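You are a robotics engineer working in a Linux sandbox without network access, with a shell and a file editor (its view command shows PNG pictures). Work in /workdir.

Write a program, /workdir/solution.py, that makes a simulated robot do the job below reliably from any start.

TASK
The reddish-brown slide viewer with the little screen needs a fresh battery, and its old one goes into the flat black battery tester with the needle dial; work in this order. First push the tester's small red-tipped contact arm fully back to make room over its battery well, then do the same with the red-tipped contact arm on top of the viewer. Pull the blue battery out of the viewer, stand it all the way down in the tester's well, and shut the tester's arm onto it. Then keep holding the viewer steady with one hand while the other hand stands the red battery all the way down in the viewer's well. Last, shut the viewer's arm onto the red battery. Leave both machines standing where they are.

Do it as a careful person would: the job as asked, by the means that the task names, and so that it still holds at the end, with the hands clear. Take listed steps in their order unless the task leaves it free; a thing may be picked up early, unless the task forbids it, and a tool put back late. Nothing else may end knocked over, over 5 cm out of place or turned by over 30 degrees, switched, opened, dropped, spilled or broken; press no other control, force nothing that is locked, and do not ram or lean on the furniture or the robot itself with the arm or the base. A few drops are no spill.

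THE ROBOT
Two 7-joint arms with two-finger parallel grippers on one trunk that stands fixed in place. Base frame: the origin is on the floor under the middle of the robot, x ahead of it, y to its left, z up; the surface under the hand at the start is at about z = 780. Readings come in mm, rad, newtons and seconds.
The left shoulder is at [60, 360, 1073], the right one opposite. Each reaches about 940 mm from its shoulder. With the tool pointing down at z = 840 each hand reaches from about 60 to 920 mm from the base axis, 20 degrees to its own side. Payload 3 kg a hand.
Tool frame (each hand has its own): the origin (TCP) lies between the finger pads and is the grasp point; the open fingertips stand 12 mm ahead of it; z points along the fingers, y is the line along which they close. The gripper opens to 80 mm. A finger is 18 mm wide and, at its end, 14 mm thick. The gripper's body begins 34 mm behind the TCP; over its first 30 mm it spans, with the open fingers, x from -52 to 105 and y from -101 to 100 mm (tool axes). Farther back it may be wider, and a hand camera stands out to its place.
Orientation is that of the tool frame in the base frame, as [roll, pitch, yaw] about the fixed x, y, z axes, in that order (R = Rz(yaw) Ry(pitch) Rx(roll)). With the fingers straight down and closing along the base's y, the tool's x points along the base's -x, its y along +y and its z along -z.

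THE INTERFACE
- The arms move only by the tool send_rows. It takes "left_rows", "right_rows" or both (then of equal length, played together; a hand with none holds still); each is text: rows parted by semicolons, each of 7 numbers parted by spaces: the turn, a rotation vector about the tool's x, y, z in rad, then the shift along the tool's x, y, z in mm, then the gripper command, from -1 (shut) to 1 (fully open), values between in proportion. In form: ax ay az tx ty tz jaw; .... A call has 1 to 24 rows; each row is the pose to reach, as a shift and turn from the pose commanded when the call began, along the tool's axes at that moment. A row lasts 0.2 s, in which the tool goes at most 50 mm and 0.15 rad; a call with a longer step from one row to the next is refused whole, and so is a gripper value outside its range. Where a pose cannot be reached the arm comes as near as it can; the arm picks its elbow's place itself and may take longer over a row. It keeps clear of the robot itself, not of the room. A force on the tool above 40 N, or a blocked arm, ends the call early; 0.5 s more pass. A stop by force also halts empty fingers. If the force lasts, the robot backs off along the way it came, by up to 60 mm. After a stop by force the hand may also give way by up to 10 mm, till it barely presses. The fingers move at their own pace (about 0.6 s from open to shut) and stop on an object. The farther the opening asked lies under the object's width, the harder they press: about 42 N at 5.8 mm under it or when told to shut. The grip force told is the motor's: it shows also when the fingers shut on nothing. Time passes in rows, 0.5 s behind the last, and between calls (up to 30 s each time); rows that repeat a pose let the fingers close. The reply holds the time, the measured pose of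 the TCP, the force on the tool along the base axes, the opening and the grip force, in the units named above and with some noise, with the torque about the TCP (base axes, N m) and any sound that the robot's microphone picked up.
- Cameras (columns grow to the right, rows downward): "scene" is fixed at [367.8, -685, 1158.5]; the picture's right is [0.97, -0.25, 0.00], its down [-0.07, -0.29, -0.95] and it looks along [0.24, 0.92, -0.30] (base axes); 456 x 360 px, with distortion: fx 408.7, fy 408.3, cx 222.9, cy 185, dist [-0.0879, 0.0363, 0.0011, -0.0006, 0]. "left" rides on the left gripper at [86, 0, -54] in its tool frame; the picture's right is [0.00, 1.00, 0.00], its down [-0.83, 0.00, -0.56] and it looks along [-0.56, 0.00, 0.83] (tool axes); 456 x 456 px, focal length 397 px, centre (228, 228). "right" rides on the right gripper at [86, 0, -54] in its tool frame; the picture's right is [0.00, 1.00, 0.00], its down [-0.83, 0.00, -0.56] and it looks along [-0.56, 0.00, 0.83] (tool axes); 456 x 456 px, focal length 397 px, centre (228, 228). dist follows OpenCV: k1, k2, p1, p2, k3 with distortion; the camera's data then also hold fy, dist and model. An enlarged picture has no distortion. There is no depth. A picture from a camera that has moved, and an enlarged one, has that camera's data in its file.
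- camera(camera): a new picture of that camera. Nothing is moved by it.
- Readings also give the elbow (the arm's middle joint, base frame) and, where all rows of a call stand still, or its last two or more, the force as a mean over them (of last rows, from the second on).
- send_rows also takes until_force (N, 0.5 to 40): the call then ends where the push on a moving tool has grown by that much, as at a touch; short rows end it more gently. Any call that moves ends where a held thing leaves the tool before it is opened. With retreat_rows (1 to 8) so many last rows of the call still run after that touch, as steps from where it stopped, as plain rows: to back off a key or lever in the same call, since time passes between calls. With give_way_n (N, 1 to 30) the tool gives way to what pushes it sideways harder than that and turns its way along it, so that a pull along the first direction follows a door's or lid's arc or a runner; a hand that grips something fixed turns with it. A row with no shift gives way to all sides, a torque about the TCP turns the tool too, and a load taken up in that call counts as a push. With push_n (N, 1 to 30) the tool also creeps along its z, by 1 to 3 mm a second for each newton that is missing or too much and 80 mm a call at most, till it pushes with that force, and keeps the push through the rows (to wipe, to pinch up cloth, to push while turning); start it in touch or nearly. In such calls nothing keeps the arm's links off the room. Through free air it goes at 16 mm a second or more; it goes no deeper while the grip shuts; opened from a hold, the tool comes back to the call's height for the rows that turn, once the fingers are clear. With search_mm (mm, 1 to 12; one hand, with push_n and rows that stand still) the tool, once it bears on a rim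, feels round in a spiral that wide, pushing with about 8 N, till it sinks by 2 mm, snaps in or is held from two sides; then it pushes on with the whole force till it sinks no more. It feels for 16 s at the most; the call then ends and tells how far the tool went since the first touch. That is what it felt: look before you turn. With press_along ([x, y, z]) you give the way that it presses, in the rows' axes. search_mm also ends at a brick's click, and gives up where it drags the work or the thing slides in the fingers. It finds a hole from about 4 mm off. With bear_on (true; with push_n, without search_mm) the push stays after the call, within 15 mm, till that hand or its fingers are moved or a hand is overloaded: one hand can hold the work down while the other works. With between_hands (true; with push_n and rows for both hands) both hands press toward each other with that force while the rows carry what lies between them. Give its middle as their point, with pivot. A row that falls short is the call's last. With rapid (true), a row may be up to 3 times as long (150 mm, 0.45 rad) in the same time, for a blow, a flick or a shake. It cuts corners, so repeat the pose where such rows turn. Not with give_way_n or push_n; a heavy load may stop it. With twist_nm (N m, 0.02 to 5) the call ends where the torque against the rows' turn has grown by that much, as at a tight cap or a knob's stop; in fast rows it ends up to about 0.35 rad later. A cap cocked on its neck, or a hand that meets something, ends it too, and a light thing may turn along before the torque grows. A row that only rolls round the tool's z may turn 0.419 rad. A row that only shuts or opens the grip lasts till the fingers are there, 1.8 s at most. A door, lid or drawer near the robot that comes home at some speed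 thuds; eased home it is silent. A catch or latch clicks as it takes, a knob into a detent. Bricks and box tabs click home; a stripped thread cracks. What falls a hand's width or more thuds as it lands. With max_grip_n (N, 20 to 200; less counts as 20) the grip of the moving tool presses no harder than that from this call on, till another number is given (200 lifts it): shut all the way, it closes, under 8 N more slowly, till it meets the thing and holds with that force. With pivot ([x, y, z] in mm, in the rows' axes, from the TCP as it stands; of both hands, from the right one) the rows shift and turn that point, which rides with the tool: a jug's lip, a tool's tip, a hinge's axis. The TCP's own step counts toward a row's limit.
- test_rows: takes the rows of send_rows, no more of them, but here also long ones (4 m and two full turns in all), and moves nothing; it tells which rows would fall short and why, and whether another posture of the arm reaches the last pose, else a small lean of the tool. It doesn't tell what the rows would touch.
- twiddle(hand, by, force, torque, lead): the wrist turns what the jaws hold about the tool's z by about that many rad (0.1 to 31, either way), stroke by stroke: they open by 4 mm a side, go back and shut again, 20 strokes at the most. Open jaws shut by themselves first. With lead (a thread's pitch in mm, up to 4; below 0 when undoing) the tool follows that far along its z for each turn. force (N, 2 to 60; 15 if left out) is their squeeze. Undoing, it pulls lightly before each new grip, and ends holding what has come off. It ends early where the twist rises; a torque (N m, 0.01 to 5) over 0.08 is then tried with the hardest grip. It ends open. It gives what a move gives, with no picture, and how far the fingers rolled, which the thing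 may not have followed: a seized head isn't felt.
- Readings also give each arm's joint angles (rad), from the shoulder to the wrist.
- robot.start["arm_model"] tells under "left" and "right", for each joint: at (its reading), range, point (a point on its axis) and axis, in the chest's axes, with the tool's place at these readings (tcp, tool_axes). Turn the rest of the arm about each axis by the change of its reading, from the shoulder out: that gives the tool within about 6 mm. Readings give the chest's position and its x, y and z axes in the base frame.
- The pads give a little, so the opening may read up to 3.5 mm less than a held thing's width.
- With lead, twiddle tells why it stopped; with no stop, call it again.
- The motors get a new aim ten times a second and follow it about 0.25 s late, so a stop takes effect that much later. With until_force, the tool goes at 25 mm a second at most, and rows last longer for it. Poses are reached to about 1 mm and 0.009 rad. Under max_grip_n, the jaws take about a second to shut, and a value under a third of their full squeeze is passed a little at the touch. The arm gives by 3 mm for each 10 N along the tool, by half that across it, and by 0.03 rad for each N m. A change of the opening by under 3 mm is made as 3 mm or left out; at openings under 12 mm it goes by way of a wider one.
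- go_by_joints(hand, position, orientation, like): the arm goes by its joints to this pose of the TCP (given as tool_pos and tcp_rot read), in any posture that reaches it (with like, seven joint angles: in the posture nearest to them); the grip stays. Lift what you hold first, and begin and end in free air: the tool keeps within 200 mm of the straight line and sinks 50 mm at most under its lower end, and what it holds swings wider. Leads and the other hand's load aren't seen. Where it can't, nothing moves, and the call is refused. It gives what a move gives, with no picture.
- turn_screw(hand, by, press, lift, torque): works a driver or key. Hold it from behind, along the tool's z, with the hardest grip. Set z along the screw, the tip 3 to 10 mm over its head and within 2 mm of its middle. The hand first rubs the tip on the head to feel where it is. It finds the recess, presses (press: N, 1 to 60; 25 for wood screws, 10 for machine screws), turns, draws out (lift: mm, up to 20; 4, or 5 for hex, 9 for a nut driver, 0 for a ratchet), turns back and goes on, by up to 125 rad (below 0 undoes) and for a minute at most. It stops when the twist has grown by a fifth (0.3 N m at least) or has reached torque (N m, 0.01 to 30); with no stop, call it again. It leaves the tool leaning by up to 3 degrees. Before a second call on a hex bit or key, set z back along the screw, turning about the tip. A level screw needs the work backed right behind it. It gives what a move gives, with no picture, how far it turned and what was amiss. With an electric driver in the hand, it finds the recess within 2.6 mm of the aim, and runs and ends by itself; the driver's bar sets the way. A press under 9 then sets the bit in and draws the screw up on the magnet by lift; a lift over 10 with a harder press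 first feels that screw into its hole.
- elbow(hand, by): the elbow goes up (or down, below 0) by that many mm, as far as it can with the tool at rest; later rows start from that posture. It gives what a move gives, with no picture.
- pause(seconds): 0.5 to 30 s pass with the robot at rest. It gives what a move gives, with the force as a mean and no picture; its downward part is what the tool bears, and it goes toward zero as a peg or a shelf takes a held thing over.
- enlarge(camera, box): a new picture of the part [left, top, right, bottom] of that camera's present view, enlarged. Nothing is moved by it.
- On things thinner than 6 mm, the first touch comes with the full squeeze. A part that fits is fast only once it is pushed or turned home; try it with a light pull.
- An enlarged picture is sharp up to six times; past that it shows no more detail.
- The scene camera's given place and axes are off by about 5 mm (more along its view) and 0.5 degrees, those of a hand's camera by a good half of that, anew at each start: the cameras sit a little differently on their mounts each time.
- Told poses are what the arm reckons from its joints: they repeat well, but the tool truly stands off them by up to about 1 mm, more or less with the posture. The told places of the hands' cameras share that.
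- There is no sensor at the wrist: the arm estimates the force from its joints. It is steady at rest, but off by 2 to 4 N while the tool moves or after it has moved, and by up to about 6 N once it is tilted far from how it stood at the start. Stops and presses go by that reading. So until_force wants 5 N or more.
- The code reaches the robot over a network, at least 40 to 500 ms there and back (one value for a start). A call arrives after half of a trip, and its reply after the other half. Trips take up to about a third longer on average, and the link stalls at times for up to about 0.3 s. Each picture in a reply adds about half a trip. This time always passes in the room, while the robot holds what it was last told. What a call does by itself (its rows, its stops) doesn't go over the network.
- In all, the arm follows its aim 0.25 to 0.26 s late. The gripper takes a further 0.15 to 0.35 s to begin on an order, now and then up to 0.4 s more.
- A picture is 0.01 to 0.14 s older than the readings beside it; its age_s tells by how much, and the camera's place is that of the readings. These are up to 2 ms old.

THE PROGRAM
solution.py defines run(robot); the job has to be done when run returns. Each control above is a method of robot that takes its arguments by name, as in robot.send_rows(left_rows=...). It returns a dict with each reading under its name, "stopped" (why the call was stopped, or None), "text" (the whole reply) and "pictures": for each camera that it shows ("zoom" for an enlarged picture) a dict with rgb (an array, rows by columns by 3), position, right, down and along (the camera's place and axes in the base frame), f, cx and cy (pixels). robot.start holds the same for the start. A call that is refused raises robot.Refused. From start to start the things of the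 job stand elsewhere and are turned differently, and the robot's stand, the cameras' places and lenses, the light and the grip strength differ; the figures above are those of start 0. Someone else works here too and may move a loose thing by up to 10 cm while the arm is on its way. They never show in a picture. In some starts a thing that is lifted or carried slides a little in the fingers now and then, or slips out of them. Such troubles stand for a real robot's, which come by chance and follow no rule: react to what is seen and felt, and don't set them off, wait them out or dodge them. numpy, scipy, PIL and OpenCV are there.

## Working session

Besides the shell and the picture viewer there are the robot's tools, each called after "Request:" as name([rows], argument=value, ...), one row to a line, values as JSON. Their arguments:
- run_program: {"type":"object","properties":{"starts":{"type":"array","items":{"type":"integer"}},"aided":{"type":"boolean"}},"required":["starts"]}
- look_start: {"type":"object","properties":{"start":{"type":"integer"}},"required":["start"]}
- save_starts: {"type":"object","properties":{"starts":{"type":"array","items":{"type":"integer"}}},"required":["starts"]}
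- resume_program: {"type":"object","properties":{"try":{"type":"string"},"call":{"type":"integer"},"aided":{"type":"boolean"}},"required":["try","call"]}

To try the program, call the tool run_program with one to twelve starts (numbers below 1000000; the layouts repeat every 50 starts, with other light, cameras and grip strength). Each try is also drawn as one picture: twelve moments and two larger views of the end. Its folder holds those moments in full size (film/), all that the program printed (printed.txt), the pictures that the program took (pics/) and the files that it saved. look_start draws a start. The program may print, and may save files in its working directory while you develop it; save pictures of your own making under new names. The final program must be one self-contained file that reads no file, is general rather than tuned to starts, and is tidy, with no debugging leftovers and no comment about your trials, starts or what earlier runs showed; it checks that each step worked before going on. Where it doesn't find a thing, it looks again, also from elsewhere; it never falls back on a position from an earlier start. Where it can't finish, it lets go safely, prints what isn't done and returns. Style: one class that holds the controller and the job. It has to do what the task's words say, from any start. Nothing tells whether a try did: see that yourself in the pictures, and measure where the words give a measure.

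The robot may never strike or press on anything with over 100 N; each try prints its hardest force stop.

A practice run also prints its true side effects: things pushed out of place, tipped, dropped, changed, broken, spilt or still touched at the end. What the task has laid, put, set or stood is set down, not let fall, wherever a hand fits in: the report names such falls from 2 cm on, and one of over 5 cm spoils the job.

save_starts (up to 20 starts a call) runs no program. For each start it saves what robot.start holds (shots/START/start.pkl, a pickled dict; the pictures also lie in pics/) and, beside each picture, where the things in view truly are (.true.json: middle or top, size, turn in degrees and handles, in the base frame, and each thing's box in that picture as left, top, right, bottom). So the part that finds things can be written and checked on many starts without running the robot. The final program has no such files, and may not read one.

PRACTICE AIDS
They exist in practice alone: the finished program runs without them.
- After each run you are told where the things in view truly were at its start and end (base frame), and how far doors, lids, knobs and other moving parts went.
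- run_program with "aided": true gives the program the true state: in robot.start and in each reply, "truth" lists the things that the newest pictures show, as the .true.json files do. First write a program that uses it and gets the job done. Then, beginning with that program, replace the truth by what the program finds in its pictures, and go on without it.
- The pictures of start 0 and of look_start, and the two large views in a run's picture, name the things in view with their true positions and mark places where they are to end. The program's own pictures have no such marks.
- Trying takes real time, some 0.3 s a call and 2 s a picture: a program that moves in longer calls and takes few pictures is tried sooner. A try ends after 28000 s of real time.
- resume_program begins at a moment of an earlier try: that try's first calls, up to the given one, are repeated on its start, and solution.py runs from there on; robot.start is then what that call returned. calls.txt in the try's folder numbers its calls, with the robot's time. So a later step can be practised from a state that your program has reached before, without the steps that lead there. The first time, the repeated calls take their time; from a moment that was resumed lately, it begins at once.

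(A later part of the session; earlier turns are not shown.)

Request:
run_program(starts=[55,112,69,70,72,74,78,85,87,89,68,77], aided=true)

```text
start 55: the program ran to its end; ended at 441 s after 218 calls; force stops 1, the hardest at 40 N; side effects: none; picture: runs/014_start55/film.png
truly, at the start (base frame, mm): tester contact arm middle [577.0, 140.0, 846.0], turned to -0.0 degrees (shut 0.0, open 100.0); viewer contact arm middle [636.0, -278.0, 877.0], turned to 1.8 degrees (shut 0.0, open 100.0); battery middle [633.0, -284.0, 850.0], turned -28.0 degrees; tester well top [585.0, 140.0, 795.0], turned -90.0 degrees; slide viewer middle [677.0, -288.0, 827.0], turned 152.0 degrees; battery middle [487.0, -114.0, 805.0], turned 86.0 degrees; viewer battery well top [633.0, -284.0, 825.0], turned 152.0 degrees; test key middle [560.0, 202.0, 824.0], slid to -0.0 (shut 0.0, open 4.0); battery tester middle [580.0, 180.0, 812.0], turned -90.0 degrees; old statement middle [722.0, 160.0, 780.0], turned -92.0 degrees; book plate middle [722.0, 335.0, 780.0], turned -88.0 degrees; seed envelope middle [850.0, 160.0, 780.0], turned -89.0 degrees
truly, at the end (base frame, mm): tester contact arm middle [579.0, 139.0, 847.0], turned to 1.6 degrees (shut 0.0, open 100.0); viewer contact arm middle [639.0, -279.0, 877.0], turned to 1.6 degrees (shut 0.0, open 100.0); battery middle [586.0, 140.0, 820.0], turned 56.0 degrees; tester well top [586.0, 139.0, 795.0], turned -91.0 degrees; slide viewer middle [680.0, -288.0, 827.0], turned 154.0 degrees; battery middle [636.0, -286.0, 850.0], turned -135.0 degrees; viewer battery well top [636.0, -285.0, 825.0], turned 154.0 degrees; stamp pad middle [550.0, 550.0, 787.0], turned 90.0 degrees; test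 key middle [562.0, 201.0, 824.0], slid to -0.0 (shut 0.0, open 4.0); battery tester middle [581.0, 179.0, 812.0], turned -91.0 degrees
truly, parts that move: tester contact arm turns from 0 (shut) to 100 (open) degrees: -0 at the start, -0 to 100 on the way, 1.6 at the end; viewer contact arm turns from 0 (shut) to 100 (open) degrees: 1.8 at the start, 1.2 to 100 on the way, 1.6 at the end; test key slides from 0 (shut) to 4 (open) mm: -0 at the start, -0 to -0 on the way, -0 at the end; viewer switch turns from 0 (shut) to 60 (open) degrees: 0 at the start, 0 to 0 on the way, 0 at the end; tare key slides from 0 (shut) to 4 (open) mm: -0 at the start, -0 to -0 on the way, -0 at the end; repeat switch slides from 0 (shut) to 30 (open) mm: 0 at the start, 0 to 0 on the way, 0 at the end

start 112: the program ran to its end; ended at 284 s after 156 calls; force stops 0; side effects: none; picture: runs/014_start112/film.png
truly, at the start (base frame, mm): tester contact arm middle [577.0, 240.0, 846.0], turned to -0.0 degrees (shut 0.0, open 100.0); viewer contact arm middle [683.0, -168.0, 877.0], turned to 1.8 degrees (shut 0.0, open 100.0); battery middle [679.0, -161.0, 850.0], turned -145.0 degrees; tester well top [585.0, 240.0, 795.0], turned -90.0 degrees; slide viewer middle [655.0, -199.0, 827.0], turned 35.0 degrees; battery middle [684.0, 126.0, 805.0], turned -61.0 degrees; viewer battery well top [678.0, -161.0, 825.0], turned 35.0 degrees; viewer switch middle [716.0, -219.0, 816.0], turned to 0.0 degrees (shut 0.0, open 60.0); test key middle [560.0, 302.0, 824.0], slid to -0.0 (shut 0.0, open 4.0); battery tester middle [580.0, 280.0, 812.0], turned -90.0 degrees; old statement middle [722.0, 260.0, 780.0], turned -92.0 degrees; rechargeable battery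 middle [800.0, -285.0, 805.0], turned -180.0 degrees; battery middle [800.0, -330.0, 805.0], turned -157.0 degrees; rechargeable battery middle [800.0, -240.0, 805.0], turned -71.0 degrees; coin saucer middle [770.0, -460.0, 789.0], turned 90.0 degrees; seed envelope middle [850.0, 260.0, 780.0], turned -89.0 degrees
truly, at the end (base frame, mm): tester contact arm middle [578.0, 240.0, 847.0], turned to 1.5 degrees (shut 0.0, open 100.0); viewer contact arm middle [688.0, -176.0, 877.0], turned to 1.4 degrees (shut 0.0, open 100.0); battery middle [584.0, 240.0, 820.0], turned 63.0 degrees; tester well top [586.0, 240.0, 795.0], turned -90.0 degrees; slide viewer middle [661.0, -208.0, 827.0], turned 37.0 degrees; battery middle [683.0, -169.0, 850.0], turned 30.0 degrees; viewer battery well top [684.0, -170.0, 825.0], turned 37.0 degrees; test key middle [560.0, 302.0, 824.0], slid to -0.0 (shut 0.0, open 4.0); battery tester middle [580.0, 280.0, 812.0], turned -90.0 degrees
truly, parts that move: tester contact arm turns from 0 (shut) to 100 (open) degrees: -0 at the start, -0 to 100 on the way, 1.5 at the end; viewer contact arm turns from 0 (shut) to 100 (open) degrees: 1.8 at the start, 1.3 to 100 on the way, 1.4 at the end; viewer switch turns from 0 (shut) to 60 (open) degrees: 0 at the start, 0 to 0 on the way, 0 at the end; test key slides from 0 (shut) to 4 (open) mm: -0 at the start, -0 to -0 on the way, -0 at the end; tare key slides from 0 (shut) to 4 (open) mm: -0 at the start, -0 to -0 on the way, -0 at the end

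start 69: the program ran to its end; ended at 256 s after 150 calls; force stops 0; side effects: none; picture: runs/014_start69/film.png
truly, at the start (base frame, mm): tester contact arm middle [577.0, 140.0, 846.0], turned to -0.0 degrees (shut 0.0, open 100.0); viewer contact arm middle [802.0, -140.0, 877.0], turned to 1.8 degrees (shut 0.0, open 100.0); battery middle [809.0, -139.0, 850.0], turned 97.0 degrees; tester well top [585.0, 140.0, 795.0], turned -90.0 degrees; slide viewer middle [787.0, -101.0, 827.0], turned -83.0 degrees; battery middle [484.0, 183.0, 805.0], turned -19.0 degrees; viewer battery well top [809.0, -139.0, 825.0], turned -83.0 degrees; test key middle [560.0, 202.0, 824.0], slid to -0.0 (shut 0.0, open 4.0); battery tester middle [580.0, 180.0, 812.0], turned -90.0 degrees; viewer switch middle [741.0, -146.0, 816.0], turned to 0.0 degrees (shut 0.0, open 60.0); book plate middle [722.0, 335.0, 780.0], turned -88.0 degrees; old statement middle [722.0, 160.0, 780.0], turned -92.0 degrees; rechargeable battery middle [800.0, -340.0, 805.0], turned -71.0 degrees
truly, at the end (base frame, mm): tester contact arm middle [579.0, 140.0, 847.0], turned to 1.4 degrees (shut 0.0, open 100.0); viewer contact arm middle [803.0, -140.0, 877.0], turned to 1.3 degrees (shut 0.0, open 100.0); battery middle [585.0, 139.0, 820.0], turned 96.0 degrees; tester well top [586.0, 140.0, 795.0], turned -90.0 degrees; slide viewer middle [788.0, -101.0, 827.0], turned -83.0 degrees; battery middle [809.0, -140.0, 850.0], turned -165.0 degrees; viewer battery well top [810.0, -140.0, 825.0], turned -83.0 degrees; stamp pad middle [550.0, 550.0, 787.0], turned 90.0 degrees; test key middle [561.0, 202.0, 824.0], slid to -0.0 (shut 0.0, open 4.0); tare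 key middle [702.0, 486.0, 805.0], slid to -0.0 (shut 0.0, open 4.0)
truly, parts that move: tester contact arm turns from 0 (shut) to 100 (open) degrees: -0 at the start, -0 to 100 on the way, 1.4 at the end; viewer contact arm turns from 0 (shut) to 100 (open) degrees: 1.8 at the start, 1.2 to 100 on the way, 1.3 at the end; test key slides from 0 (shut) to 4 (open) mm: -0 at the start, -0 to -0 on the way, -0 at the end; viewer switch turns from 0 (shut) to 60 (open) degrees: 0 at the start, 0 to 0 on the way, 0 at the end; tare key slides from 0 (shut) to 4 (open) mm: -0 at the start, -0 to -0 on the way, -0 at the end; seal press lever turns from 0 (shut) to 36 (open) degrees: -0 at the start, -0 to -0 on the way, -0 at the end; desk stapler lever turns from 0 (shut) to 36 (open) degrees: -0 at the start, -0 to -0 on the way, -0 at the end

start 70: the program ran to its end; ended at 270 s after 137 calls; force stops 2, the hardest at 40 N; side effects: none; picture: runs/014_start70/film.png
truly, at the start (base frame, mm): tester contact arm middle [577.0, 140.0, 846.0], turned to -0.0 degrees (shut 0.0, open 100.0); viewer contact arm middle [777.0, -36.0, 877.0], turned to 1.8 degrees (shut 0.0, open 100.0); battery middle [785.0, -37.0, 850.0], turned 86.0 degrees; tester well top [585.0, 140.0, 795.0], turned -90.0 degrees; slide viewer middle [770.0, 6.0, 827.0], turned -94.0 degrees; battery middle [417.0, 13.0, 805.0], turned 158.0 degrees; viewer battery well top [785.0, -36.0, 825.0], turned -94.0 degrees; test key middle [560.0, 202.0, 824.0], slid to -0.0 (shut 0.0, open 4.0); battery tester middle [580.0, 180.0, 812.0], turned -90.0 degrees; book plate middle [722.0, 335.0, 780.0], turned -88.0 degrees; tare key middle [702.0, 486.0, 805.0],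 slid to -0.0 (shut 0.0, open 4.0); viewer switch middle [716.0, -29.0, 816.0], turned to 0.0 degrees (shut 0.0, open 60.0); stamp pad middle [550.0, 550.0, 787.0], turned 90.0 degrees; old statement middle [722.0, 160.0, 780.0], turned -92.0 degrees; rechargeable battery middle [800.0, -340.0, 805.0], turned -71.0 degrees; letter scale middle [770.0, 530.0, 794.0], turned -95.0 degrees
truly, at the end (base frame, mm): tester contact arm middle [577.0, 138.0, 847.0], turned to 1.3 degrees (shut 0.0, open 100.0); viewer contact arm middle [783.0, -40.0, 877.0], turned to 1.4 degrees (shut 0.0, open 100.0); battery middle [584.0, 138.0, 820.0], turned 86.0 degrees; tester well top [585.0, 138.0, 795.0], turned -90.0 degrees; slide viewer middle [777.0, 2.0, 827.0], turned -95.0 degrees; battery middle [791.0, -39.0, 850.0], turned -61.0 degrees; viewer battery well top [791.0, -41.0, 825.0], turned -95.0 degrees; test key middle [559.0, 200.0, 824.0], slid to -0.0 (shut 0.0, open 4.0)
truly, parts that move: tester contact arm turns from 0 (shut) to 100 (open) degrees: -0 at the start, -0 to 100 on the way, 1.3 at the end; viewer contact arm turns from 0 (shut) to 100 (open) degrees: 1.8 at the start, 1.2 to 100 on the way, 1.4 at the end; test key slides from 0 (shut) to 4 (open) mm: -0 at the start, -0 to -0 on the way, -0 at the end; tare key slides from 0 (shut) to 4 (open) mm: -0 at the start, -0 to -0 on the way, -0 at the end; viewer switch turns from 0 (shut) to 60 (open) degrees: 0 at the start, 0 to 0 on the way, 0 at the end; seal press lever turns from 0 (shut) to 36 (open) degrees: -0 at the start, -0 to -0 on the way, -0 at the end; desk stapler lever turns from 0 (shut) to 36 (open) degrees: -0 at the start, -0 to -0 on the way, -0 at the end; sorting table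 left drawer slides from 0 (shut) to 288 (open) mm: 0 at the start, 0 to 0 on the way, 0 at the end

start 72: the program ran to its end; ended at 291 s after 164 calls; force stops 0; side effects: none; picture: runs/014_start72/film.png
truly, at the start (base frame, mm): tester contact arm middle [577.0, 140.0, 846.0], turned to -0.0 degrees (shut 0.0, open 100.0); viewer contact arm middle [719.0, -138.0, 877.0], turned to 1.8 degrees (shut 0.0, open 100.0); battery middle [711.0, -140.0, 850.0], turned -76.0 degrees; tester well top [585.0, 140.0, 795.0], turned -90.0 degrees; slide viewer middle [739.0, -175.0, 827.0], turned 104.0 degrees; battery middle [630.0, 63.0, 805.0], turned 3.0 degrees; viewer battery well top [711.0, -140.0, 825.0], turned 104.0 degrees; test key middle [560.0, 202.0, 824.0], slid to -0.0 (shut 0.0, open 4.0); battery tester middle [580.0, 180.0, 812.0], turned -90.0 degrees; old statement middle [722.0, 160.0, 780.0], turned -92.0 degrees; book plate middle [722.0, 335.0, 780.0], turned -88.0 degrees; seed envelope middle [850.0, 160.0, 780.0], turned -89.0 degrees; record card middle [850.0, 335.0, 780.0], turned -90.0 degrees
truly, at the end (base frame, mm): tester contact arm middle [577.0, 140.0, 847.0], turned to 1.4 degrees (shut 0.0, open 100.0); viewer contact arm middle [719.0, -138.0, 877.0], turned to 1.5 degrees (shut 0.0, open 100.0); battery middle [583.0, 141.0, 820.0], turned 89.0 degrees; tester well top [585.0, 140.0, 795.0], turned -90.0 degrees; slide viewer middle [739.0, -175.0, 827.0], turned 104.0 degrees; battery middle [712.0, -141.0, 850.0], turned 147.0 degrees; viewer battery well top [712.0, -140.0, 825.0], turned 104.0 degrees; test key middle [560.0, 202.0, 824.0], slid to -0.0 (shut 0.0, open 4.0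); battery tester middle [580.0, 180.0, 812.0], turned -90.0 degrees
truly, parts that move: tester contact arm turns from 0 (shut) to 100 (open) degrees: -0 at the start, -0 to 100 on the way, 1.4 at the end; viewer contact arm turns from 0 (shut) to 100 (open) degrees: 1.8 at the start, 1.2 to 100 on the way, 1.5 at the end; test key slides from 0 (shut) to 4 (open) mm: -0 at the start, -0 to -0 on the way, -0 at the end; viewer switch turns from 0 (shut) to 60 (open) degrees: 0 at the start, 0 to 0 on the way, 0 at the end; tare key slides from 0 (shut) to 4 (open) mm: -0 at the start, -0 to -0 on the way, -0 at the end; sorting table middle drawer slides from 0 (shut) to 288 (open) mm: 0 at the start, 0 to 0 on the way, 0 at the end; desk stapler lever turns from 0 (shut) to 36 (open) degrees: -0 at the start, -0 to -0 on the way, -0 at the end; number wheel turns from 0 (shut) to 270 (open) degrees: 0 at the start, 0 to 0 on the way, 0 at the end

start 74: the program ran to its end; ended at 299 s after 150 calls; force stops 0; side effects: none; picture: runs/014_start74/film.png
truly, at the start (base frame, mm): tester contact arm middle [577.0, 140.0, 846.0], turned to -0.0 degrees (shut 0.0, open 100.0); viewer contact arm middle [730.0, -145.0, 877.0], turned to 1.8 degrees (shut 0.0, open 100.0); battery middle [725.0, -150.0, 850.0], turned -41.0 degrees; tester well top [585.0, 140.0, 795.0], turned -90.0 degrees; slide viewer middle [767.0, -164.0, 827.0], turned 139.0 degrees; battery middle [425.0, 1.0, 805.0], turned -7.0 degrees; viewer battery well top [725.0, -150.0, 825.0], turned 139.0 degrees; test key middle [560.0, 202.0, 824.0], slid to -0.0 (shut 0.0, open 4.0); battery tester middle [580.0, 180.0, 812.0], turned -90.0 degrees; old statement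 middle [722.0, 160.0, 780.0], turned -92.0 degrees; book plate middle [722.0, 335.0, 780.0], turned -88.0 degrees; sorting table middle drawer middle [611.0, -200.0, 683.0], slid to 0.0 (shut 0.0, open 288.0); viewer switch middle [772.0, -100.0, 816.0], turned to 0.0 degrees (shut 0.0, open 60.0); tare key middle [702.0, 486.0, 805.0], slid to -0.0 (shut 0.0, open 4.0); rechargeable battery middle [800.0, -340.0, 805.0], turned -71.0 degrees; rechargeable battery middle [800.0, -385.0, 805.0], turned -180.0 degrees
truly, at the end (base frame, mm): tester contact arm middle [576.0, 140.0, 847.0], turned to 1.3 degrees (shut 0.0, open 100.0); viewer contact arm middle [732.0, -145.0, 877.0], turned to 1.5 degrees (shut 0.0, open 100.0); battery middle [583.0, 140.0, 820.0], turned 81.0 degrees; tester well top [583.0, 140.0, 795.0], turned -91.0 degrees; slide viewer middle [769.0, -165.0, 827.0], turned 138.0 degrees; battery middle [727.0, -150.0, 850.0], turned -35.0 degrees; viewer battery well top [727.0, -151.0, 825.0], turned 138.0 degrees; battery tester middle [579.0, 180.0, 812.0], turned -91.0 degrees
truly, parts that move: tester contact arm turns from 0 (shut) to 100 (open) degrees: -0 at the start, -0 to 100 on the way, 1.3 at the end; viewer contact arm turns from 0 (shut) to 100 (open) degrees: 1.8 at the start, 1.2 to 100 on the way, 1.5 at the end; test key slides from 0 (shut) to 4 (open) mm: -0 at the start, -0 to -0 on the way, -0 at the end; sorting table middle drawer slides from 0 (shut) to 288 (open) mm: 0 at the start, 0 to 0 on the way, 0 at the end; viewer switch turns from 0 (shut) to 60 (open) degrees: 0 at the start, 0 to 0 on the way, 0 at the end; tare key slides from 0 (shut) to 4 (open) mm: -0 at the start, -0 to -0 on the way, -0 at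 the end; desk stapler lever turns from 0 (shut) to 36 (open) degrees: -0 at the start, -0 to -0 on the way, -0 at the end; seal press lever turns from 0 (shut) to 36 (open) degrees: -0 at the start, -0 to -0 on the way, -0 at the end

start 78: the program ran to its end; ended at 352 s after 191 calls; force stops 0; side effects: none; picture: runs/014_start78/film.png
truly, at the start (base frame, mm): tester contact arm middle [577.0, 90.0, 846.0], turned to -0.0 degrees (shut 0.0, open 100.0); viewer contact arm middle [587.0, -346.0, 877.0], turned to 1.8 degrees (shut 0.0, open 100.0); battery middle [584.0, -353.0, 850.0], turned -23.0 degrees; tester well top [585.0, 90.0, 795.0], turned -90.0 degrees; slide viewer middle [628.0, -353.0, 827.0], turned 157.0 degrees; battery middle [547.0, 8.0, 805.0], turned 149.0 degrees; viewer battery well top [584.0, -353.0, 825.0], turned 157.0 degrees; viewer switch middle [613.0, -290.0, 816.0], turned to 0.0 degrees (shut 0.0, open 60.0); test key middle [560.0, 152.0, 824.0], slid to -0.0 (shut 0.0, open 4.0); battery tester middle [580.0, 130.0, 812.0], turned -90.0 degrees; old statement middle [722.0, 110.0, 780.0], turned -92.0 degrees; rechargeable battery middle [800.0, -390.0, 805.0], turned -71.0 degrees; rechargeable battery middle [800.0, -435.0, 805.0], turned -180.0 degrees; battery middle [800.0, -480.0, 805.0], turned -157.0 degrees; book plate middle [722.0, 285.0, 780.0], turned -88.0 degrees
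truly, at the end (base frame, mm): tester contact arm middle [578.0, 88.0, 847.0], turned to 1.3 degrees (shut 0.0, open 100.0); viewer contact arm middle [590.0, -348.0, 877.0], turned to 1.7 degrees (shut 0.0, open 100.0); battery middle [585.0, 88.0, 820.0], turned 88.0 degrees; tester well top [586.0, 88.0, 795.0], turned -90.0 degrees; slide viewer middle [631.0, -354.0, 827.0], turned 158.0 degrees; battery middle [586.0, -356.0, 850.0], turned -85.0 degrees; viewer battery well top [587.0, -355.0, 825.0], turned 158.0 degrees; viewer switch middle [615.0, -292.0, 816.0], turned to 0.0 degrees (shut 0.0, open 60.0); test key middle [561.0, 150.0, 824.0], slid to -0.0 (shut 0.0, open 4.0)
truly, parts that move: tester contact arm turns from 0 (shut) to 100 (open) degrees: -0 at the start, -0 to 100 on the way, 1.3 at the end; viewer contact arm turns from 0 (shut) to 100 (open) degrees: 1.8 at the start, 1.4 to 100 on the way, 1.7 at the end; viewer switch turns from 0 (shut) to 60 (open) degrees: 0 at the start, 0 to 0 on the way, 0 at the end; test key slides from 0 (shut) to 4 (open) mm: -0 at the start, -0 to -0 on the way, -0 at the end; tare key slides from 0 (shut) to 4 (open) mm: -0 at the start, -0 to -0 on the way, -0 at the end; repeat switch slides from 0 (shut) to 30 (open) mm: 0 at the start, 0 to 0 on the way, 0 at the end

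start 85: the program ran to its end; ended at 388 s after 174 calls; force stops 1, the hardest at 40 N; side effects: none; picture: runs/014_start85/film.png
truly, at the start (base frame, mm): tester contact arm middle [577.0, 190.0, 846.0], turned to -0.0 degrees (shut 0.0, open 100.0); viewer contact arm middle [808.0, -116.0, 877.0], turned to 1.8 degrees (shut 0.0, open 100.0); battery middle [815.0, -114.0, 850.0], turned 111.0 degrees; tester well top [585.0, 190.0, 795.0], turned -90.0 degrees; slide viewer middle [784.0, -82.0, 827.0], turned -69.0 degrees; battery middle [527.0, -101.0, 805.0], turned 90.0 degrees; viewer battery well top [815.0, -114.0, 825.0], turned -69.0 degrees; test key middle [560.0, 252.0, 824.0], slid to -0.0 (shut 0.0, open 4.0); battery tester middle [580.0, 230.0, 812.0], turned -90.0 degrees; old statement middle [722.0, 210.0, 780.0], turned -92.0 degrees; viewer switch middle [750.0, -136.0, 816.0], turned to 0.0 degrees (shut 0.0, open 60.0); book plate middle [722.0, 385.0, 780.0], turned -88.0 degrees; rechargeable battery middle [800.0, -290.0, 805.0], turned -71.0 degrees; sorting table middle drawer middle [611.0, -150.0, 683.0], slid to 0.0 (shut 0.0, open 288.0); rechargeable battery middle [800.0, -335.0, 805.0], turned -180.0 degrees; seed envelope middle [850.0, 210.0, 780.0], turned -89.0 degrees
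truly, at the end (base frame, mm): tester contact arm middle [579.0, 190.0, 847.0], turned to 1.6 degrees (shut 0.0, open 100.0); battery middle [587.0, 190.0, 820.0], turned 76.0 degrees; tester well top [586.0, 190.0, 795.0], turned -90.0 degrees; slide viewer middle [785.0, -81.0, 827.0], turned -69.0 degrees; battery middle [816.0, -114.0, 850.0], turned -89.0 degrees; stamp pad middle [550.0, 600.0, 787.0], turned 90.0 degrees; test key middle [562.0, 252.0, 824.0], slid to -0.0 (shut 0.0, open 4.0); battery tester middle [581.0, 230.0, 812.0], turned -90.0 degrees; tare key middle [702.0, 536.0, 805.0], slid to -0.0 (shut 0.0, open 4.0)
truly, parts that move: tester contact arm turns from 0 (shut) to 100 (open) degrees: -0 at the start, -0 to 100 on the way, 1.6 at the end; viewer contact arm turns from 0 (shut) to 100 (open) degrees: 1.8 at the start, 1.5 to 100 on the way, 100 at the end; test key slides from 0 (shut) to 4 (open) mm: -0 at the start, -0 to -0 on the way, -0 at the end; viewer switch turns from 0 (shut) to 60 (open) degrees: 0 at the start, 0 to 0 on the way, 0 at the end; sorting table middle drawer slides from 0 (shut) to 288 (open) mm: 0 at the start, 0 to 0 on the way, 0 at the end; sorting table left drawer slides from 0 (shut) to 288 (open) mm: 0 at the start, 0 to 0 on the way, 0 at the end; tare key slides from 0 (shut) to 4 (open) mm: -0 at the start, -0 to -0 on the way, -0 at the end; desk stapler lever turns from 0 (shut) to 36 (open) degrees: -0 at the start, -0 to -0 on the way, -0 at the end
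Stopped: the red battery is nowhere to be seen. Not done: stand the red battery in the viewer; shut the viewer's contact arm.

start 87: the program ran to its end; ended at 281 s after 159 calls; force stops 0; side effects: none; picture: runs/014_start87/film.png
truly, at the start (base frame, mm): tester contact arm middle [577.0, 190.0, 846.0], turned to -0.0 degrees (shut 0.0, open 100.0); viewer contact arm middle [635.0, -196.0, 877.0], turned to 1.8 degrees (shut 0.0, open 100.0); battery middle [633.0, -204.0, 850.0], turned -14.0 degrees; tester well top [585.0, 190.0, 795.0], turned -90.0 degrees; slide viewer middle [678.0, -196.0, 827.0], turned 166.0 degrees; battery middle [696.0, -38.0, 805.0], turned 108.0 degrees; viewer battery well top [634.0, -204.0, 825.0], turned 166.0 degrees; viewer switch middle [652.0, -137.0, 816.0], turned to 0.0 degrees (shut 0.0, open 60.0); test key middle [560.0, 252.0, 824.0], slid to -0.0 (shut 0.0, open 4.0); battery tester middle [580.0, 230.0, 812.0], turned -90.0 degrees; rechargeable battery middle [800.0, -290.0, 805.0], turned -71.0 degrees; rechargeable battery middle [800.0, -335.0, 805.0], turned -180.0 degrees; battery middle [800.0, -380.0, 805.0], turned -157.0 degrees; old statement middle [722.0, 210.0, 780.0], turned -92.0 degrees; staple strip middle [865.0, -250.0, 783.0], turned -76.0 degrees; staple strip middle [865.0, -215.0, 783.0], turned -83.0 degrees
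truly, at the end (base frame, mm): tester contact arm middle [576.0, 188.0, 847.0], turned to 1.6 degrees (shut 0.0, open 100.0); viewer contact arm middle [637.0, -197.0, 877.0], turned to 1.5 degrees (shut 0.0, open 100.0); battery middle [584.0, 187.0, 820.0], turned -86.0 degrees; tester well top [583.0, 188.0, 795.0], turned -91.0 degrees; slide viewer middle [679.0, -197.0, 827.0], turned 166.0 degrees; battery middle [635.0, -206.0, 850.0], turned 43.0 degrees; viewer battery well top [635.0, -204.0, 825.0], turned 166.0 degrees; stamp pad middle [550.0, 600.0, 787.0], turned 90.0 degrees; test key middle [559.0, 250.0, 824.0], slid to -0.0 (shut 0.0, open 4.0); battery tester middle [579.0, 228.0, 812.0], turned -91.0 degrees
truly, parts that move: tester contact arm turns from 0 (shut) to 100 (open) degrees: -0 at the start, -0 to 100 on the way, 1.6 at the end; viewer contact arm turns from 0 (shut) to 100 (open) degrees: 1.8 at the start, 1.3 to 100 on the way, 1.5 at the end; viewer switch turns from 0 (shut) to 60 (open) degrees: 0 at the start, 0 to 0 on the way, 0 at the end; test key slides from 0 (shut) to 4 (open) mm: -0 at the start, -0 to -0 on the way, -0 at the end; sorting table left drawer slides from 0 (shut) to 288 (open) mm: 0 at the start, 0 to 0 on the way, 0 at the end; tare key slides from 0 (shut) to 4 (open) mm: -0 at the start, -0 to -0 on the way, -0 at the end; sorting table middle drawer slides from 0 (shut) to 288 (open) mm: 0 at the start, 0 to 0 on the way, 0 at the end; desk stapler lever turns from 0 (shut) to 36 (open) degrees: -0 at the start, -0 to -0 on the way, -0 at the end

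start 89: the program ran to its end; ended at 265 s after 138 calls; force stops 0; side effects: none; picture: runs/014_start89/film.png
truly, at the start (base frame, mm): tester contact arm middle [577.0, 140.0, 846.0], turned to -0.0 degrees (shut 0.0, open 100.0); viewer contact arm middle [776.0, -150.0, 877.0], turned to 1.8 degrees (shut 0.0, open 100.0); battery middle [769.0, -147.0, 850.0], turned -112.0 degrees; tester well top [585.0, 140.0, 795.0], turned -90.0 degrees; slide viewer middle [770.0, -192.0, 827.0], turned 68.0 degrees; battery middle [590.0, -127.0, 805.0], turned -118.0 degrees; viewer battery well top [769.0, -147.0, 825.0], turned 68.0 degrees; test key middle [560.0, 202.0, 824.0], slid to -0.0 (shut 0.0, open 4.0); battery tester middle [580.0, 180.0, 812.0], turned -90.0 degrees; old statement middle [722.0, 160.0, 780.0], turned -92.0 degrees; book plate middle [722.0, 335.0, 780.0], turned -88.0 degrees; seed envelope middle [850.0, 160.0, 780.0], turned -89.0 degrees
truly, at the end (base frame, mm): tester contact arm middle [578.0, 137.0, 847.0], turned to 1.5 degrees (shut 0.0, open 100.0); viewer contact arm middle [774.0, -148.0, 877.0], turned to 1.7 degrees (shut 0.0, open 100.0); battery middle [584.0, 138.0, 820.0], turned 81.0 degrees; tester well top [586.0, 137.0, 795.0], turned -90.0 degrees; slide viewer middle [769.0, -190.0, 827.0], turned 70.0 degrees; battery middle [766.0, -145.0, 850.0], turned -142.0 degrees; viewer battery well top [767.0, -146.0, 825.0], turned 70.0 degrees; stamp pad middle [550.0, 550.0, 787.0], turned 90.0 degrees; test key middle [560.0, 199.0, 824.0], slid to -0.0 (shut 0.0, open 4.0)
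truly, parts that move: tester contact arm turns from 0 (shut) to 100 (open) degrees: -0 at the start, -0 to 100 on the way, 1.5 at the end; viewer contact arm turns from 0 (shut) to 100 (open) degrees: 1.8 at the start, 1.2 to 100 on the way, 1.7 at the end; test key slides from 0 (shut) to 4 (open) mm: -0 at the start, -0 to -0 on the way, -0 at the end; tare key slides from 0 (shut) to 4 (open) mm: -0 at the start, -0 to -0 on the way, -0 at the end; desk stapler lever turns from 0 (shut) to 36 (open) degrees: -0 at the start, -0 to -0 on the way, -0 at the end; seal press lever turns from 0 (shut) to 36 (open) degrees: -0 at the start, -0 to -0 on the way, -0 at the end; viewer switch turns from 0 (shut) to 60 (open) degrees: 0 at the start, 0 to 0 on the way, 0 at the end; repeat switch slides from 0 (shut) to 30 (open) mm: 0 at the start, 0 to 0 on the way, 0 at the end

start 68: the program ran to its end; ended at 428 s after 205 calls; force stops 0; side effects: none; picture: runs/014_start68/film.png
truly, at the start (base frame, mm): tester contact arm middle [577.0, 90.0, 846.0], turned to -0.0 degrees (shut 0.0, open 100.0); viewer contact arm middle [596.0, -379.0, 877.0], turned to 1.8 degrees (shut 0.0, open 100.0); battery middle [600.0, -372.0, 850.0], turned 149.0 degrees; tester well top [585.0, 90.0, 795.0], turned -90.0 degrees; slide viewer middle [556.0, -366.0, 827.0], turned -31.0 degrees; battery middle [479.0, -193.0, 805.0], turned -30.0 degrees; viewer battery well top [600.0, -372.0, 825.0], turned -31.0 degrees; viewer switch middle [562.0, -430.0, 816.0], turned to 0.0 degrees (shut 0.0, open 60.0); test key middle [560.0, 152.0, 824.0], slid to -0.0 (shut 0.0, open 4.0); battery tester middle [580.0, 130.0, 812.0], turned -90.0 degrees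; battery middle [800.0, -480.0, 805.0], turned -157.0 degrees; rechargeable battery middle [800.0, -435.0, 805.0], turned -180.0 degrees; rechargeable battery middle [800.0, -390.0, 805.0], turned -71.0 degrees; coin saucer middle [770.0, -610.0, 789.0], turned 90.0 degrees
truly, at the end (base frame, mm): tester contact arm middle [581.0, 85.0, 847.0], turned to 1.5 degrees (shut 0.0, open 100.0); viewer contact arm middle [614.0, -404.0, 877.0], turned to 1.5 degrees (shut 0.0, open 100.0); battery middle [590.0, 85.0, 820.0], turned 67.0 degrees; tester well top [589.0, 85.0, 795.0], turned -90.0 degrees; slide viewer middle [574.0, -392.0, 827.0], turned -31.0 degrees; battery middle [618.0, -396.0, 850.0], turned -164.0 degrees; viewer battery well top [618.0, -398.0, 825.0], turned -31.0 degrees; viewer switch middle [581.0, -456.0, 816.0], turned to 0.0 degrees (shut 0.0, open 60.0); stamp pad middle [550.0, 500.0, 787.0], turned 90.0 degrees
truly, parts that move: tester contact arm turns from 0 (shut) to 100 (open) degrees: -0 at the start, -0 to 100 on the way, 1.5 at the end; viewer contact arm turns from 0 (shut) to 100 (open) degrees: 1.8 at the start, 1.1 to 100 on the way, 1.5 at the end; viewer switch turns from 0 (shut) to 60 (open) degrees: 0 at the start, 0 to 0 on the way, 0 at the end; test key slides from 0 (shut) to 4 (open) mm: -0 at the start, -0 to -0 on the way, -0 at the end; tare key slides from 0 (shut) to 4 (open) mm: -0 at the start, -0 to -0 on the way, -0 at the end; sorting table left drawer slides from 0 (shut) to 288 (open) mm: 0 at the start, 0 to 0 on the way, 0 at the end; seal press lever turns from 0 (shut) to 36 (open) degrees: -0 at the start, -0 to -0 on the way, -0 at the end

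start 77: the program ran to its end; ended at 262 s after 151 calls; force stops 0; side effects: battery red on the floor; picture: runs/014_start77/film.png
truly, at the start (base frame, mm): tester contact arm middle [577.0, 90.0, 846.0], turned to -0.0 degrees (shut 0.0, open 100.0); viewer contact arm middle [586.0, -265.0, 877.0], turned to 1.8 degrees (shut 0.0, open 100.0); battery middle [586.0, -273.0, 850.0], turned 0.0 degrees; tester well top [585.0, 90.0, 795.0], turned -90.0 degrees; slide viewer middle [627.0, -255.0, 827.0], turned 180.0 degrees; battery middle [431.0, 189.0, 805.0], turned -149.0 degrees; viewer battery well top [586.0, -273.0, 825.0], turned 180.0 degrees; viewer switch middle [588.0, -204.0, 816.0], turned to 0.0 degrees (shut 0.0, open 60.0); test key middle [560.0, 152.0, 824.0], slid to -0.0 (shut 0.0, open 4.0); battery tester middle [580.0, 130.0, 812.0], turned -90.0 degrees; book plate middle [722.0, 285.0, 780.0], turned -88.0 degrees; old statement middle [722.0, 110.0, 780.0], turned -92.0 degrees; tare key middle [702.0, 436.0, 805.0], slid to -0.0 (shut 0.0, open 4.0); record card middle [850.0, 285.0, 780.0], turned -90.0 degrees; seed envelope middle [850.0, 110.0, 780.0], turned -89.0 degrees; letter scale middle [770.0, 480.0, 794.0], turned -95.0 degrees
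truly, at the end (base frame, mm): tester contact arm middle [577.0, 90.0, 847.0], turned to 1.5 degrees (shut 0.0, open 100.0); viewer contact arm middle [587.0, -299.0, 903.0], turned to 100.0 degrees (shut 0.0, open 100.0); battery middle [582.0, 89.0, 820.0], turned 85.0 degrees; tester well top [584.0, 90.0, 795.0], turned -90.0 degrees; slide viewer middle [628.0, -256.0, 827.0], turned 180.0 degrees; viewer battery well top [587.0, -273.0, 825.0], turned 180.0 degrees; stamp pad middle [550.0, 500.0, 787.0], turned 90.0 degrees; tare key middle [702.0, 436.0, 805.0], slid to -0.0 (shut 0.0, open 4.0); test key middle [560.0, 152.0, 824.0], slid to -0.0 (shut 0.0, open 4.0)
truly, parts that move: tester contact arm turns from 0 (shut) to 100 (open) degrees: -0 at the start, -0 to 100 on the way, 1.5 at the end; viewer contact arm turns from 0 (shut) to 100 (open) degrees: 1.8 at the start, 1.5 to 100 on the way, 100 at the end; viewer switch turns from 0 (shut) to 60 (open) degrees: 0 at the start, 0 to 0 on the way, 0 at the end; test key slides from 0 (shut) to 4 (open) mm: -0 at the start, -0 to -0 on the way, -0 at the end; tare key slides from 0 (shut) to 4 (open) mm: -0 at the start, -0 to -0 on the way, -0 at the end; sorting table middle drawer slides from 0 (shut) to 288 (open) mm: 0 at the start, 0 to 0 on the way, 0 at the end
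Stopped: the red battery is nowhere to be seen. Not done: stand the red battery in the viewer; shut the viewer's contact arm.
```

```bash
cd /workdir && ls && wc -l src/*.py && python3 dev/summ.py 014 2>&1 | head -150
```

```text
__pycache__
dev
lay.py
mk.sh
mont.py
pics
runs
shots
solution.py
src
src_v1
src_v2
start0
  185 src/00_head.py
  136 src/10_kin.py
  167 src/20_plan.py
  177 src/30_move.py
  239 src/40_see.py
  121 src/50_look.py
  208 src/60_job.py
    4 src/90_run.py
 1237 total
014_start112 ['271', '541', '151'] {'overlook': 2, 'face': 4, 'hold': 6, 'lower': 3} 
      138 256 74 = sight_load #21 blue -> fit(62 0.43 [587.4 240.4 903.6 2.967 0.000]) ERR 3.4 -1.6 -1.4 tilt 0.0 TRUE 0
      224 425 123 STOP lower stopped in row 6 (right hand): asked l short [-0.344 -0.610 -33.9] F [-1.3, -0.3, -0.5]
      226 431 125 = sight_load #34 red -> fit(56 0.69 [675.9 -161.5 932.8 2.591 0.062]) ERR -2.1 0.5 -3.2 tilt 3.5 TRUE 0
      226 431 125 < lower right red viewer -> False 
      236 461 130 SHORT lower [-0.271 -0.379 -2.781] F [-2.3, -1.5, 7.8]
014_start55 ['432', '879', '211'] {'find_cell': 6, 'overlook': 1, 'face': 4, 'hold': 9, 'pull': 2, 'lower': 3, 'pick': 5} 
      103 180 46 STOP swing stopped in row 9 (right hand): the force on the tool passed its limit at 40 N (the readings are from after the short [-16.7 -34.6 32.1] F [-0.5, -0
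      118 207 55 SHORT <genexpr> [0.313 -3.215 -0.049] F [2.2, -1.3, -0.5]
      168 324 81 STOP rise stopped in row 6 (left hand): the held thing left the tool; the commanded pose is now the measured one short [-0.340 0.160 28.6] F [-1.5, -0.1, 0.5]
      168 324 81 LOST left
      223 445 106 STOP lower stopped in row 7 (left hand): asked li short [0.025 -0.731 -28.6] F [0.0, -1.9, -0.9]
      233 468 111 STOP lower stopped in row 6 (left hand): asked li short [-0.334 0.196 -28.3] F [0.3, -0.2, -1.2]
      397 777 194 = sight_load #60 red -> fit(56 0.82 [637.3 -290.6 934.5 -1.649 -0.102]) ERR 0.3 0.4 -0.5 tilt -5.9 TRUE 4
      397 777 194 < lower left red viewer -> False 
014_start68 ['422', '855', '203'] {'find_machines': 2, 'overlook': 4, 'find_cell': 3, 'face': 9, 'hold': 6, 'insert': 4, 'pick': 3, 'set_down': 1, 'lower': 3} 
      99 161 45 SHORT hold [0.560 0.535 -5.281] F [0.0, -0.3, 4.0]
      154 274 72 STOP <genexpr> stopped (right hand): the held thing left the tool; the commanded pose is now the measured one short [-53.1 298.7 -13.8] F [0.6, 2.2, 0.7]
      154 274 72 LOST right
      154 274 72 < insert right blue tester -> False 
      160 286 76 = sight_in_well #24 blue viewer -> fit(40 0.06 [601.5 -367.2 849.5 0.000 0.000]) ERR -85.5 -189.2 56.5 tilt 0.0 TRUE 90
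      166 295 78 = sight_in_well #25 blue tester -> fit(42 0.04 [587.8 92.0 819.7 0.000 0.000]) ERR -99.2 270.0 26.7 tilt 0.0 TRUE 90
      173 308 80 = sight_in_well #26 blue viewer -> fit(27 0.14 [602.0 -371.6 849.4 0.000 0.000]) ERR -85.0 -193.6 56.4 tilt 0.0 TRUE 90
      196 343 90 STOP go stopped (right hand): the held thing left the tool; the commanded pose is now the measured one short [-191.0 102.2 -2.741] F [0.0, -1.0, 0.8]
014_start69 ['249', '546', '148'] {'find_cell': 2, 'face': 4, 'hold': 7, 'pull': 2} 
      108 204 62 STOP rise stopped in row 7 (right hand): the held thing left the tool; the commanded pose is now the measured one short [-0.237 -0.248 -0.514] F [0.8, 1.9, -2
      108 204 62 LOST right
014_start70 ['267', '525', '136'] {'overlook': 2, 'face': 5, 'hold': 5} 
      88 148 45 STOP hold stopped in row 7 (left hand): the force on the tool passed its limit at 40 N (the readings are from after the short [0.198 -0.054 -5.667] F [0.9, 0.1
      126 233 66 STOP set_jaw stopped in row 1 (left hand): the force on the tool passed its limit at 40 N (the readings are from after the short [-0.359 -0.732 0.014] F [-0.5
      146 271 75 SHORT lower [0.211 -0.306 -2.730] F [-0.9, -0.2, 4.6]
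      227 426 116 STOP lower stopped in row 7 (right hand): asked l short [0.718 0.608 -33.7] F [-0.7, 0.2, -0.4]
014_start72 ['287', '621', '161'] {'find_machines': 2, 'overlook': 2, 'face': 5, 'hold': 7, 'lower': 3} 
      90 162 48 = sight_machine #18 viewer fit(65 0.13 [702.3 -140.8 780.0 1.719]) ERR -9.7 -0.8 0.0 yaw -5.5
      230 465 128 SHORT hold [-0.340 0.332 -4.304] F [-1.9, 0.7, 6.4]
      237 492 132 = sight_load #36 red -> fit(58 0.78 [706.6 -143.4 927.5 -2.844 -0.134]) ERR -0.4 -1.4 -1.5 tilt -7.7 TRUE 8
      237 492 132 < lower right red viewer -> False 
014_start74 ['292', '569', '148'] {'overlook': 3, 'face': 4, 'hold': 5, 'lower': 3} 
      127 224 63 SHORT hold [-1.090 1.107 -4.798] F [1.4, 1.7, 9.9]
      158 293 79 STOP lower stopped in row 7 (right hand): asked l short [-0.996 0.039 -28.9] F [0.7, -0.6, 2.6]
      167 310 84 STOP lower stopped in row 7 (right hand): asked l short [0.354 -0.121 -29.1] F [0.9, -0.6, 2.0]
      168 315 86 = sight_load #27 blue -> fit(57 0.89 [582.8 140.4 904.7 3.112 -0.067]) ERR 1.8 -0.6 -0.3 tilt -3.8 TRUE 3
      168 315 86 < lower right blue tester -> False 
      178 331 91 STOP lower stopped in row 7 (right hand): asked l short [-0.918 0.067 -29.9] F [0.6, -0.4, 1.7]
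014_start77 ['250', '485', '149'] {'find_cell': 3, 'overlook': 11, 'face': 4, 'swing': 3, 'hold': 5, 'pull': 2, 'insert': 1} Stopped: the red battery is nowhere to be seen. Not done: stand the red battery in the viewer; shut the viewer's contact arm.
      108 198 61 SHORT hold [-2.600 -0.500 0.500] F [2.8, 0.0, 18.6]
      117 220 68 STOP rise stopped in row 5 (right hand): the held thing left the tool; the commanded pose is now the measured one short [-0.299 -0.015 40.0] F [0.8, -1.0, -0.
      117 220 68 LOST right
      154 294 92 STOP lower stopped in row 7 (right hand): asked l short [-0.468 -0.469 -27.7] F [-0.5, -0.4, 0.8]
      156 298 94 = sight_load #27 blue -> fit(57 0.88 [582.6 89.5 904.9 2.897 -0.063]) ERR 1.6 -0.5 -0.1 tilt -3.6 TRUE 3
      156 298 94 < lower right blue tester -> False 
      208 399 126 STOP rise stopped in row 7 (left hand): the held thing left the tool; the commanded pose is now the measured one short [0.253 0.089 9.8] F [-0.4, -0.9, -1.1]
      208 399 126 LOST left
014_start78 ['347', '681', '178'] {'face': 4, 'hold': 10, 'insert': 3, 'pick': 2, 'set_down': 1} 
      140 263 72 STOP lower stopped in row 7 (right hand): asked l short [-0.425 0.058 -28.0] F [-1.6, 1.3, 1.0]
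      142 268 74 = sight_load #21 blue -> fit(57 0.89 [583.9 89.1 905.2 3.077 -0.041]) ERR 0.9 1.1 0.2 tilt -2.4 TRUE 2
      146 275 76 = sight_load #22 blue -> fit(26 0.62 [586.0 88.9 850.3 3.077 -0.041]) ERR 1.0 0.9 -0.7 tilt -2.4 TRUE 2
      267 520 135 = sight_load #34 red -> fit(57 0.82 [450.6 -49.5 890.5 2.450 -0.056]) ERR 0.6 -3.5 -0.5 tilt -3.2 TRUE 0
      273 531 136 STOP set_down stopped in row 23 (left hand): asked l short [-0.075 0.535 -4.091] F [3.5, -0.5, 2.5]
      276 538 138 < insert left red viewer -> False 
014_start85 ['375', '774', '172'] {'find_machines': 2, 'find_cell': 2, 'face': 5, 'swing': 3, 'hold': 5, 'lower': 3, 'overlook': 9} Stopped: the red battery is nowhere to be seen. Not done: stand the red battery in the viewer; shut the viewer's contact arm.
      90 142 41 STOP hold stopped in row 6 (left hand): the force on the tool passed its limit at 40 N (the readings are from after the short [0.278 -0.372 -5.981] F [-1.5, 0.
      169 303 78 STOP lower stopped in row 7 (right hand): asked l short [-0.469 -0.544 -29.0] F [0.9, 0.0, 0.9]
      175 316 82 = sight_load #23 blue -> fit(23 0.73 [582.7 189.6 848.7 -3.132 0.077]) ERR -2.3 -0.4 -2.3 tilt 4.4 TRUE 1
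      186 336 87 STOP lower stopped in row 7 (right hand): asked l short [-0.082 0.078 -30.4] F [0.8, -0.9, -0.9]
      196 355 92 STOP lower stopped in row 6 (right hand): asked l short [-0.117 0.153 -28.5] F [0.1, -0.4, -1.0]
      198 360 94 = sight_load #28 blue -> fit(56 0.93 [583.6 189.1 905.1 -3.132 -0.059]) ERR 0.6 0.1 0.1 tilt -3.4 TRUE 3
      198 360 94 < lower right blue tester -> False 
      210 382 99 SHORT lower [-1.028 -0.309 -3.705] F [-0.5, -3.1, 5.7]
014_start87 ['273', '544', '148'] {'face': 4, 'hold': 5, 'insert': 3, 'set_down': 1, 'pick': 2, 'lower': 3} 
      130 252 66 STOP set_down stopped in row 22 (left hand): asked l short [-0.502 0.004 -3.093] F [-2.4, -1.4, 1.3]
      133 256 68 < insert left blue tester -> False 
      156 296 82 = sight_load #24 blue -> fit(58 0.61 [591.6 189.2 846.9 0.046 0.100]) ERR 5.6 0.2 -4.1 tilt 5.7 TRUE 1
      158 302 84 = sight_load #25 blue -> fit(58 0.60 [591.7 188.8 900.4 0.045 0.102]) ERR 5.7 0.8 -4.6 tilt 5.8 TRUE 1
      158 302 84 < lower right blue tester -> False 
      167 319 89 STOP lower stopped in row 7 (right hand): asked l short [0.476 -0.012 -26.2] F [-1.2, 0.5, 0.1]
      253 496 136 SHORT lower [0.581 -0.218 -3.440] F [-3.5, -2.1, 2.5]
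014_start89 ['260', '558', '135'] {'face': 5, 'hold': 5} 
      64 114 34 = pair_up viewer _ -> (None, None) 
      134 255 68 = sight_load #20 blue -> fit(38 0.44 [585.8 138.1 851.8 2.960 -0.001]) ERR 0.8 0.1 -0.2 tilt -0.1 TRUE 0
      138 262 69 SHORT lower [-0.254 -0.388 -2.652] F [0.0, 0.0, 3.4]
      211 429 107 SHORT hold [0.600 2.900 0.800] F [0.0, -1.0, 17.1]
      237 497 123 SHORT hold [0.500 3.000 0.200] F [-0.6, -0.1, 17.5]
sight_arm tester open    12 shown 33.00/33.00/35.00 share 0.51/0.80/0.96 | -0.20/0.15/0.70 | 0.00/0.00/0.00 start78
sight_arm tester shut    12 shown 30.00/36.00/36.00 share 0.50/0.78/0.94 | -1.20/-0.45/0.90 | 0.00/0.00/0.00 start78
sight_arm viewer open    12 shown 29.00/33.00/36.00 share 0.50/0.89/1.00 | -1.00/-0.20/0.60 | 0.00/0.00/0.00 start74
sight_arm viewer shut    11 shown 32.00/36.00/36.00 share 0.47/0.72/0.95 | -1.30/-0.80/0.60 | 0.00/0.00/0.00 start89
sight_in_well            41 shown 23.00/34.00/42.00 share 0.00/0.55/0.84 | 0.45/2.06/364.51 | -1.50/0.00/56.50 start85
sight_load blue          55 shown 23.00/57.00/64.00 share 0.43/0.64/0.95 | 0.22/1.42/6.43 | -4.60/-0.70/0.70 start112
sight_load red           38 shown 25.00/56.00/60.00 share 0.58/0.74/0.91 | 0.28/1.59/3.55 | -3.20/-1.35/1.30 start68
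sight_loose              56 shown 33.00/68.00/68.00 share 0.56/0.80/0.87 | 0.10/1.80/3.01 | -1.60/-0.40/1.00 start68
sight_machine tester     99 shown 74.00/122.00/167.00 share 0.76/0.87/0.98 | 0.14/1.03/3.01 | -1.60/-0.20/0.60 start112
sight_machine viewer    105 shown 18.00/71.00/104.00 share 0.13/0.88/1.00 | 0.10/1.49/9.73 | -1.40/-0.20/0.10 start72
```

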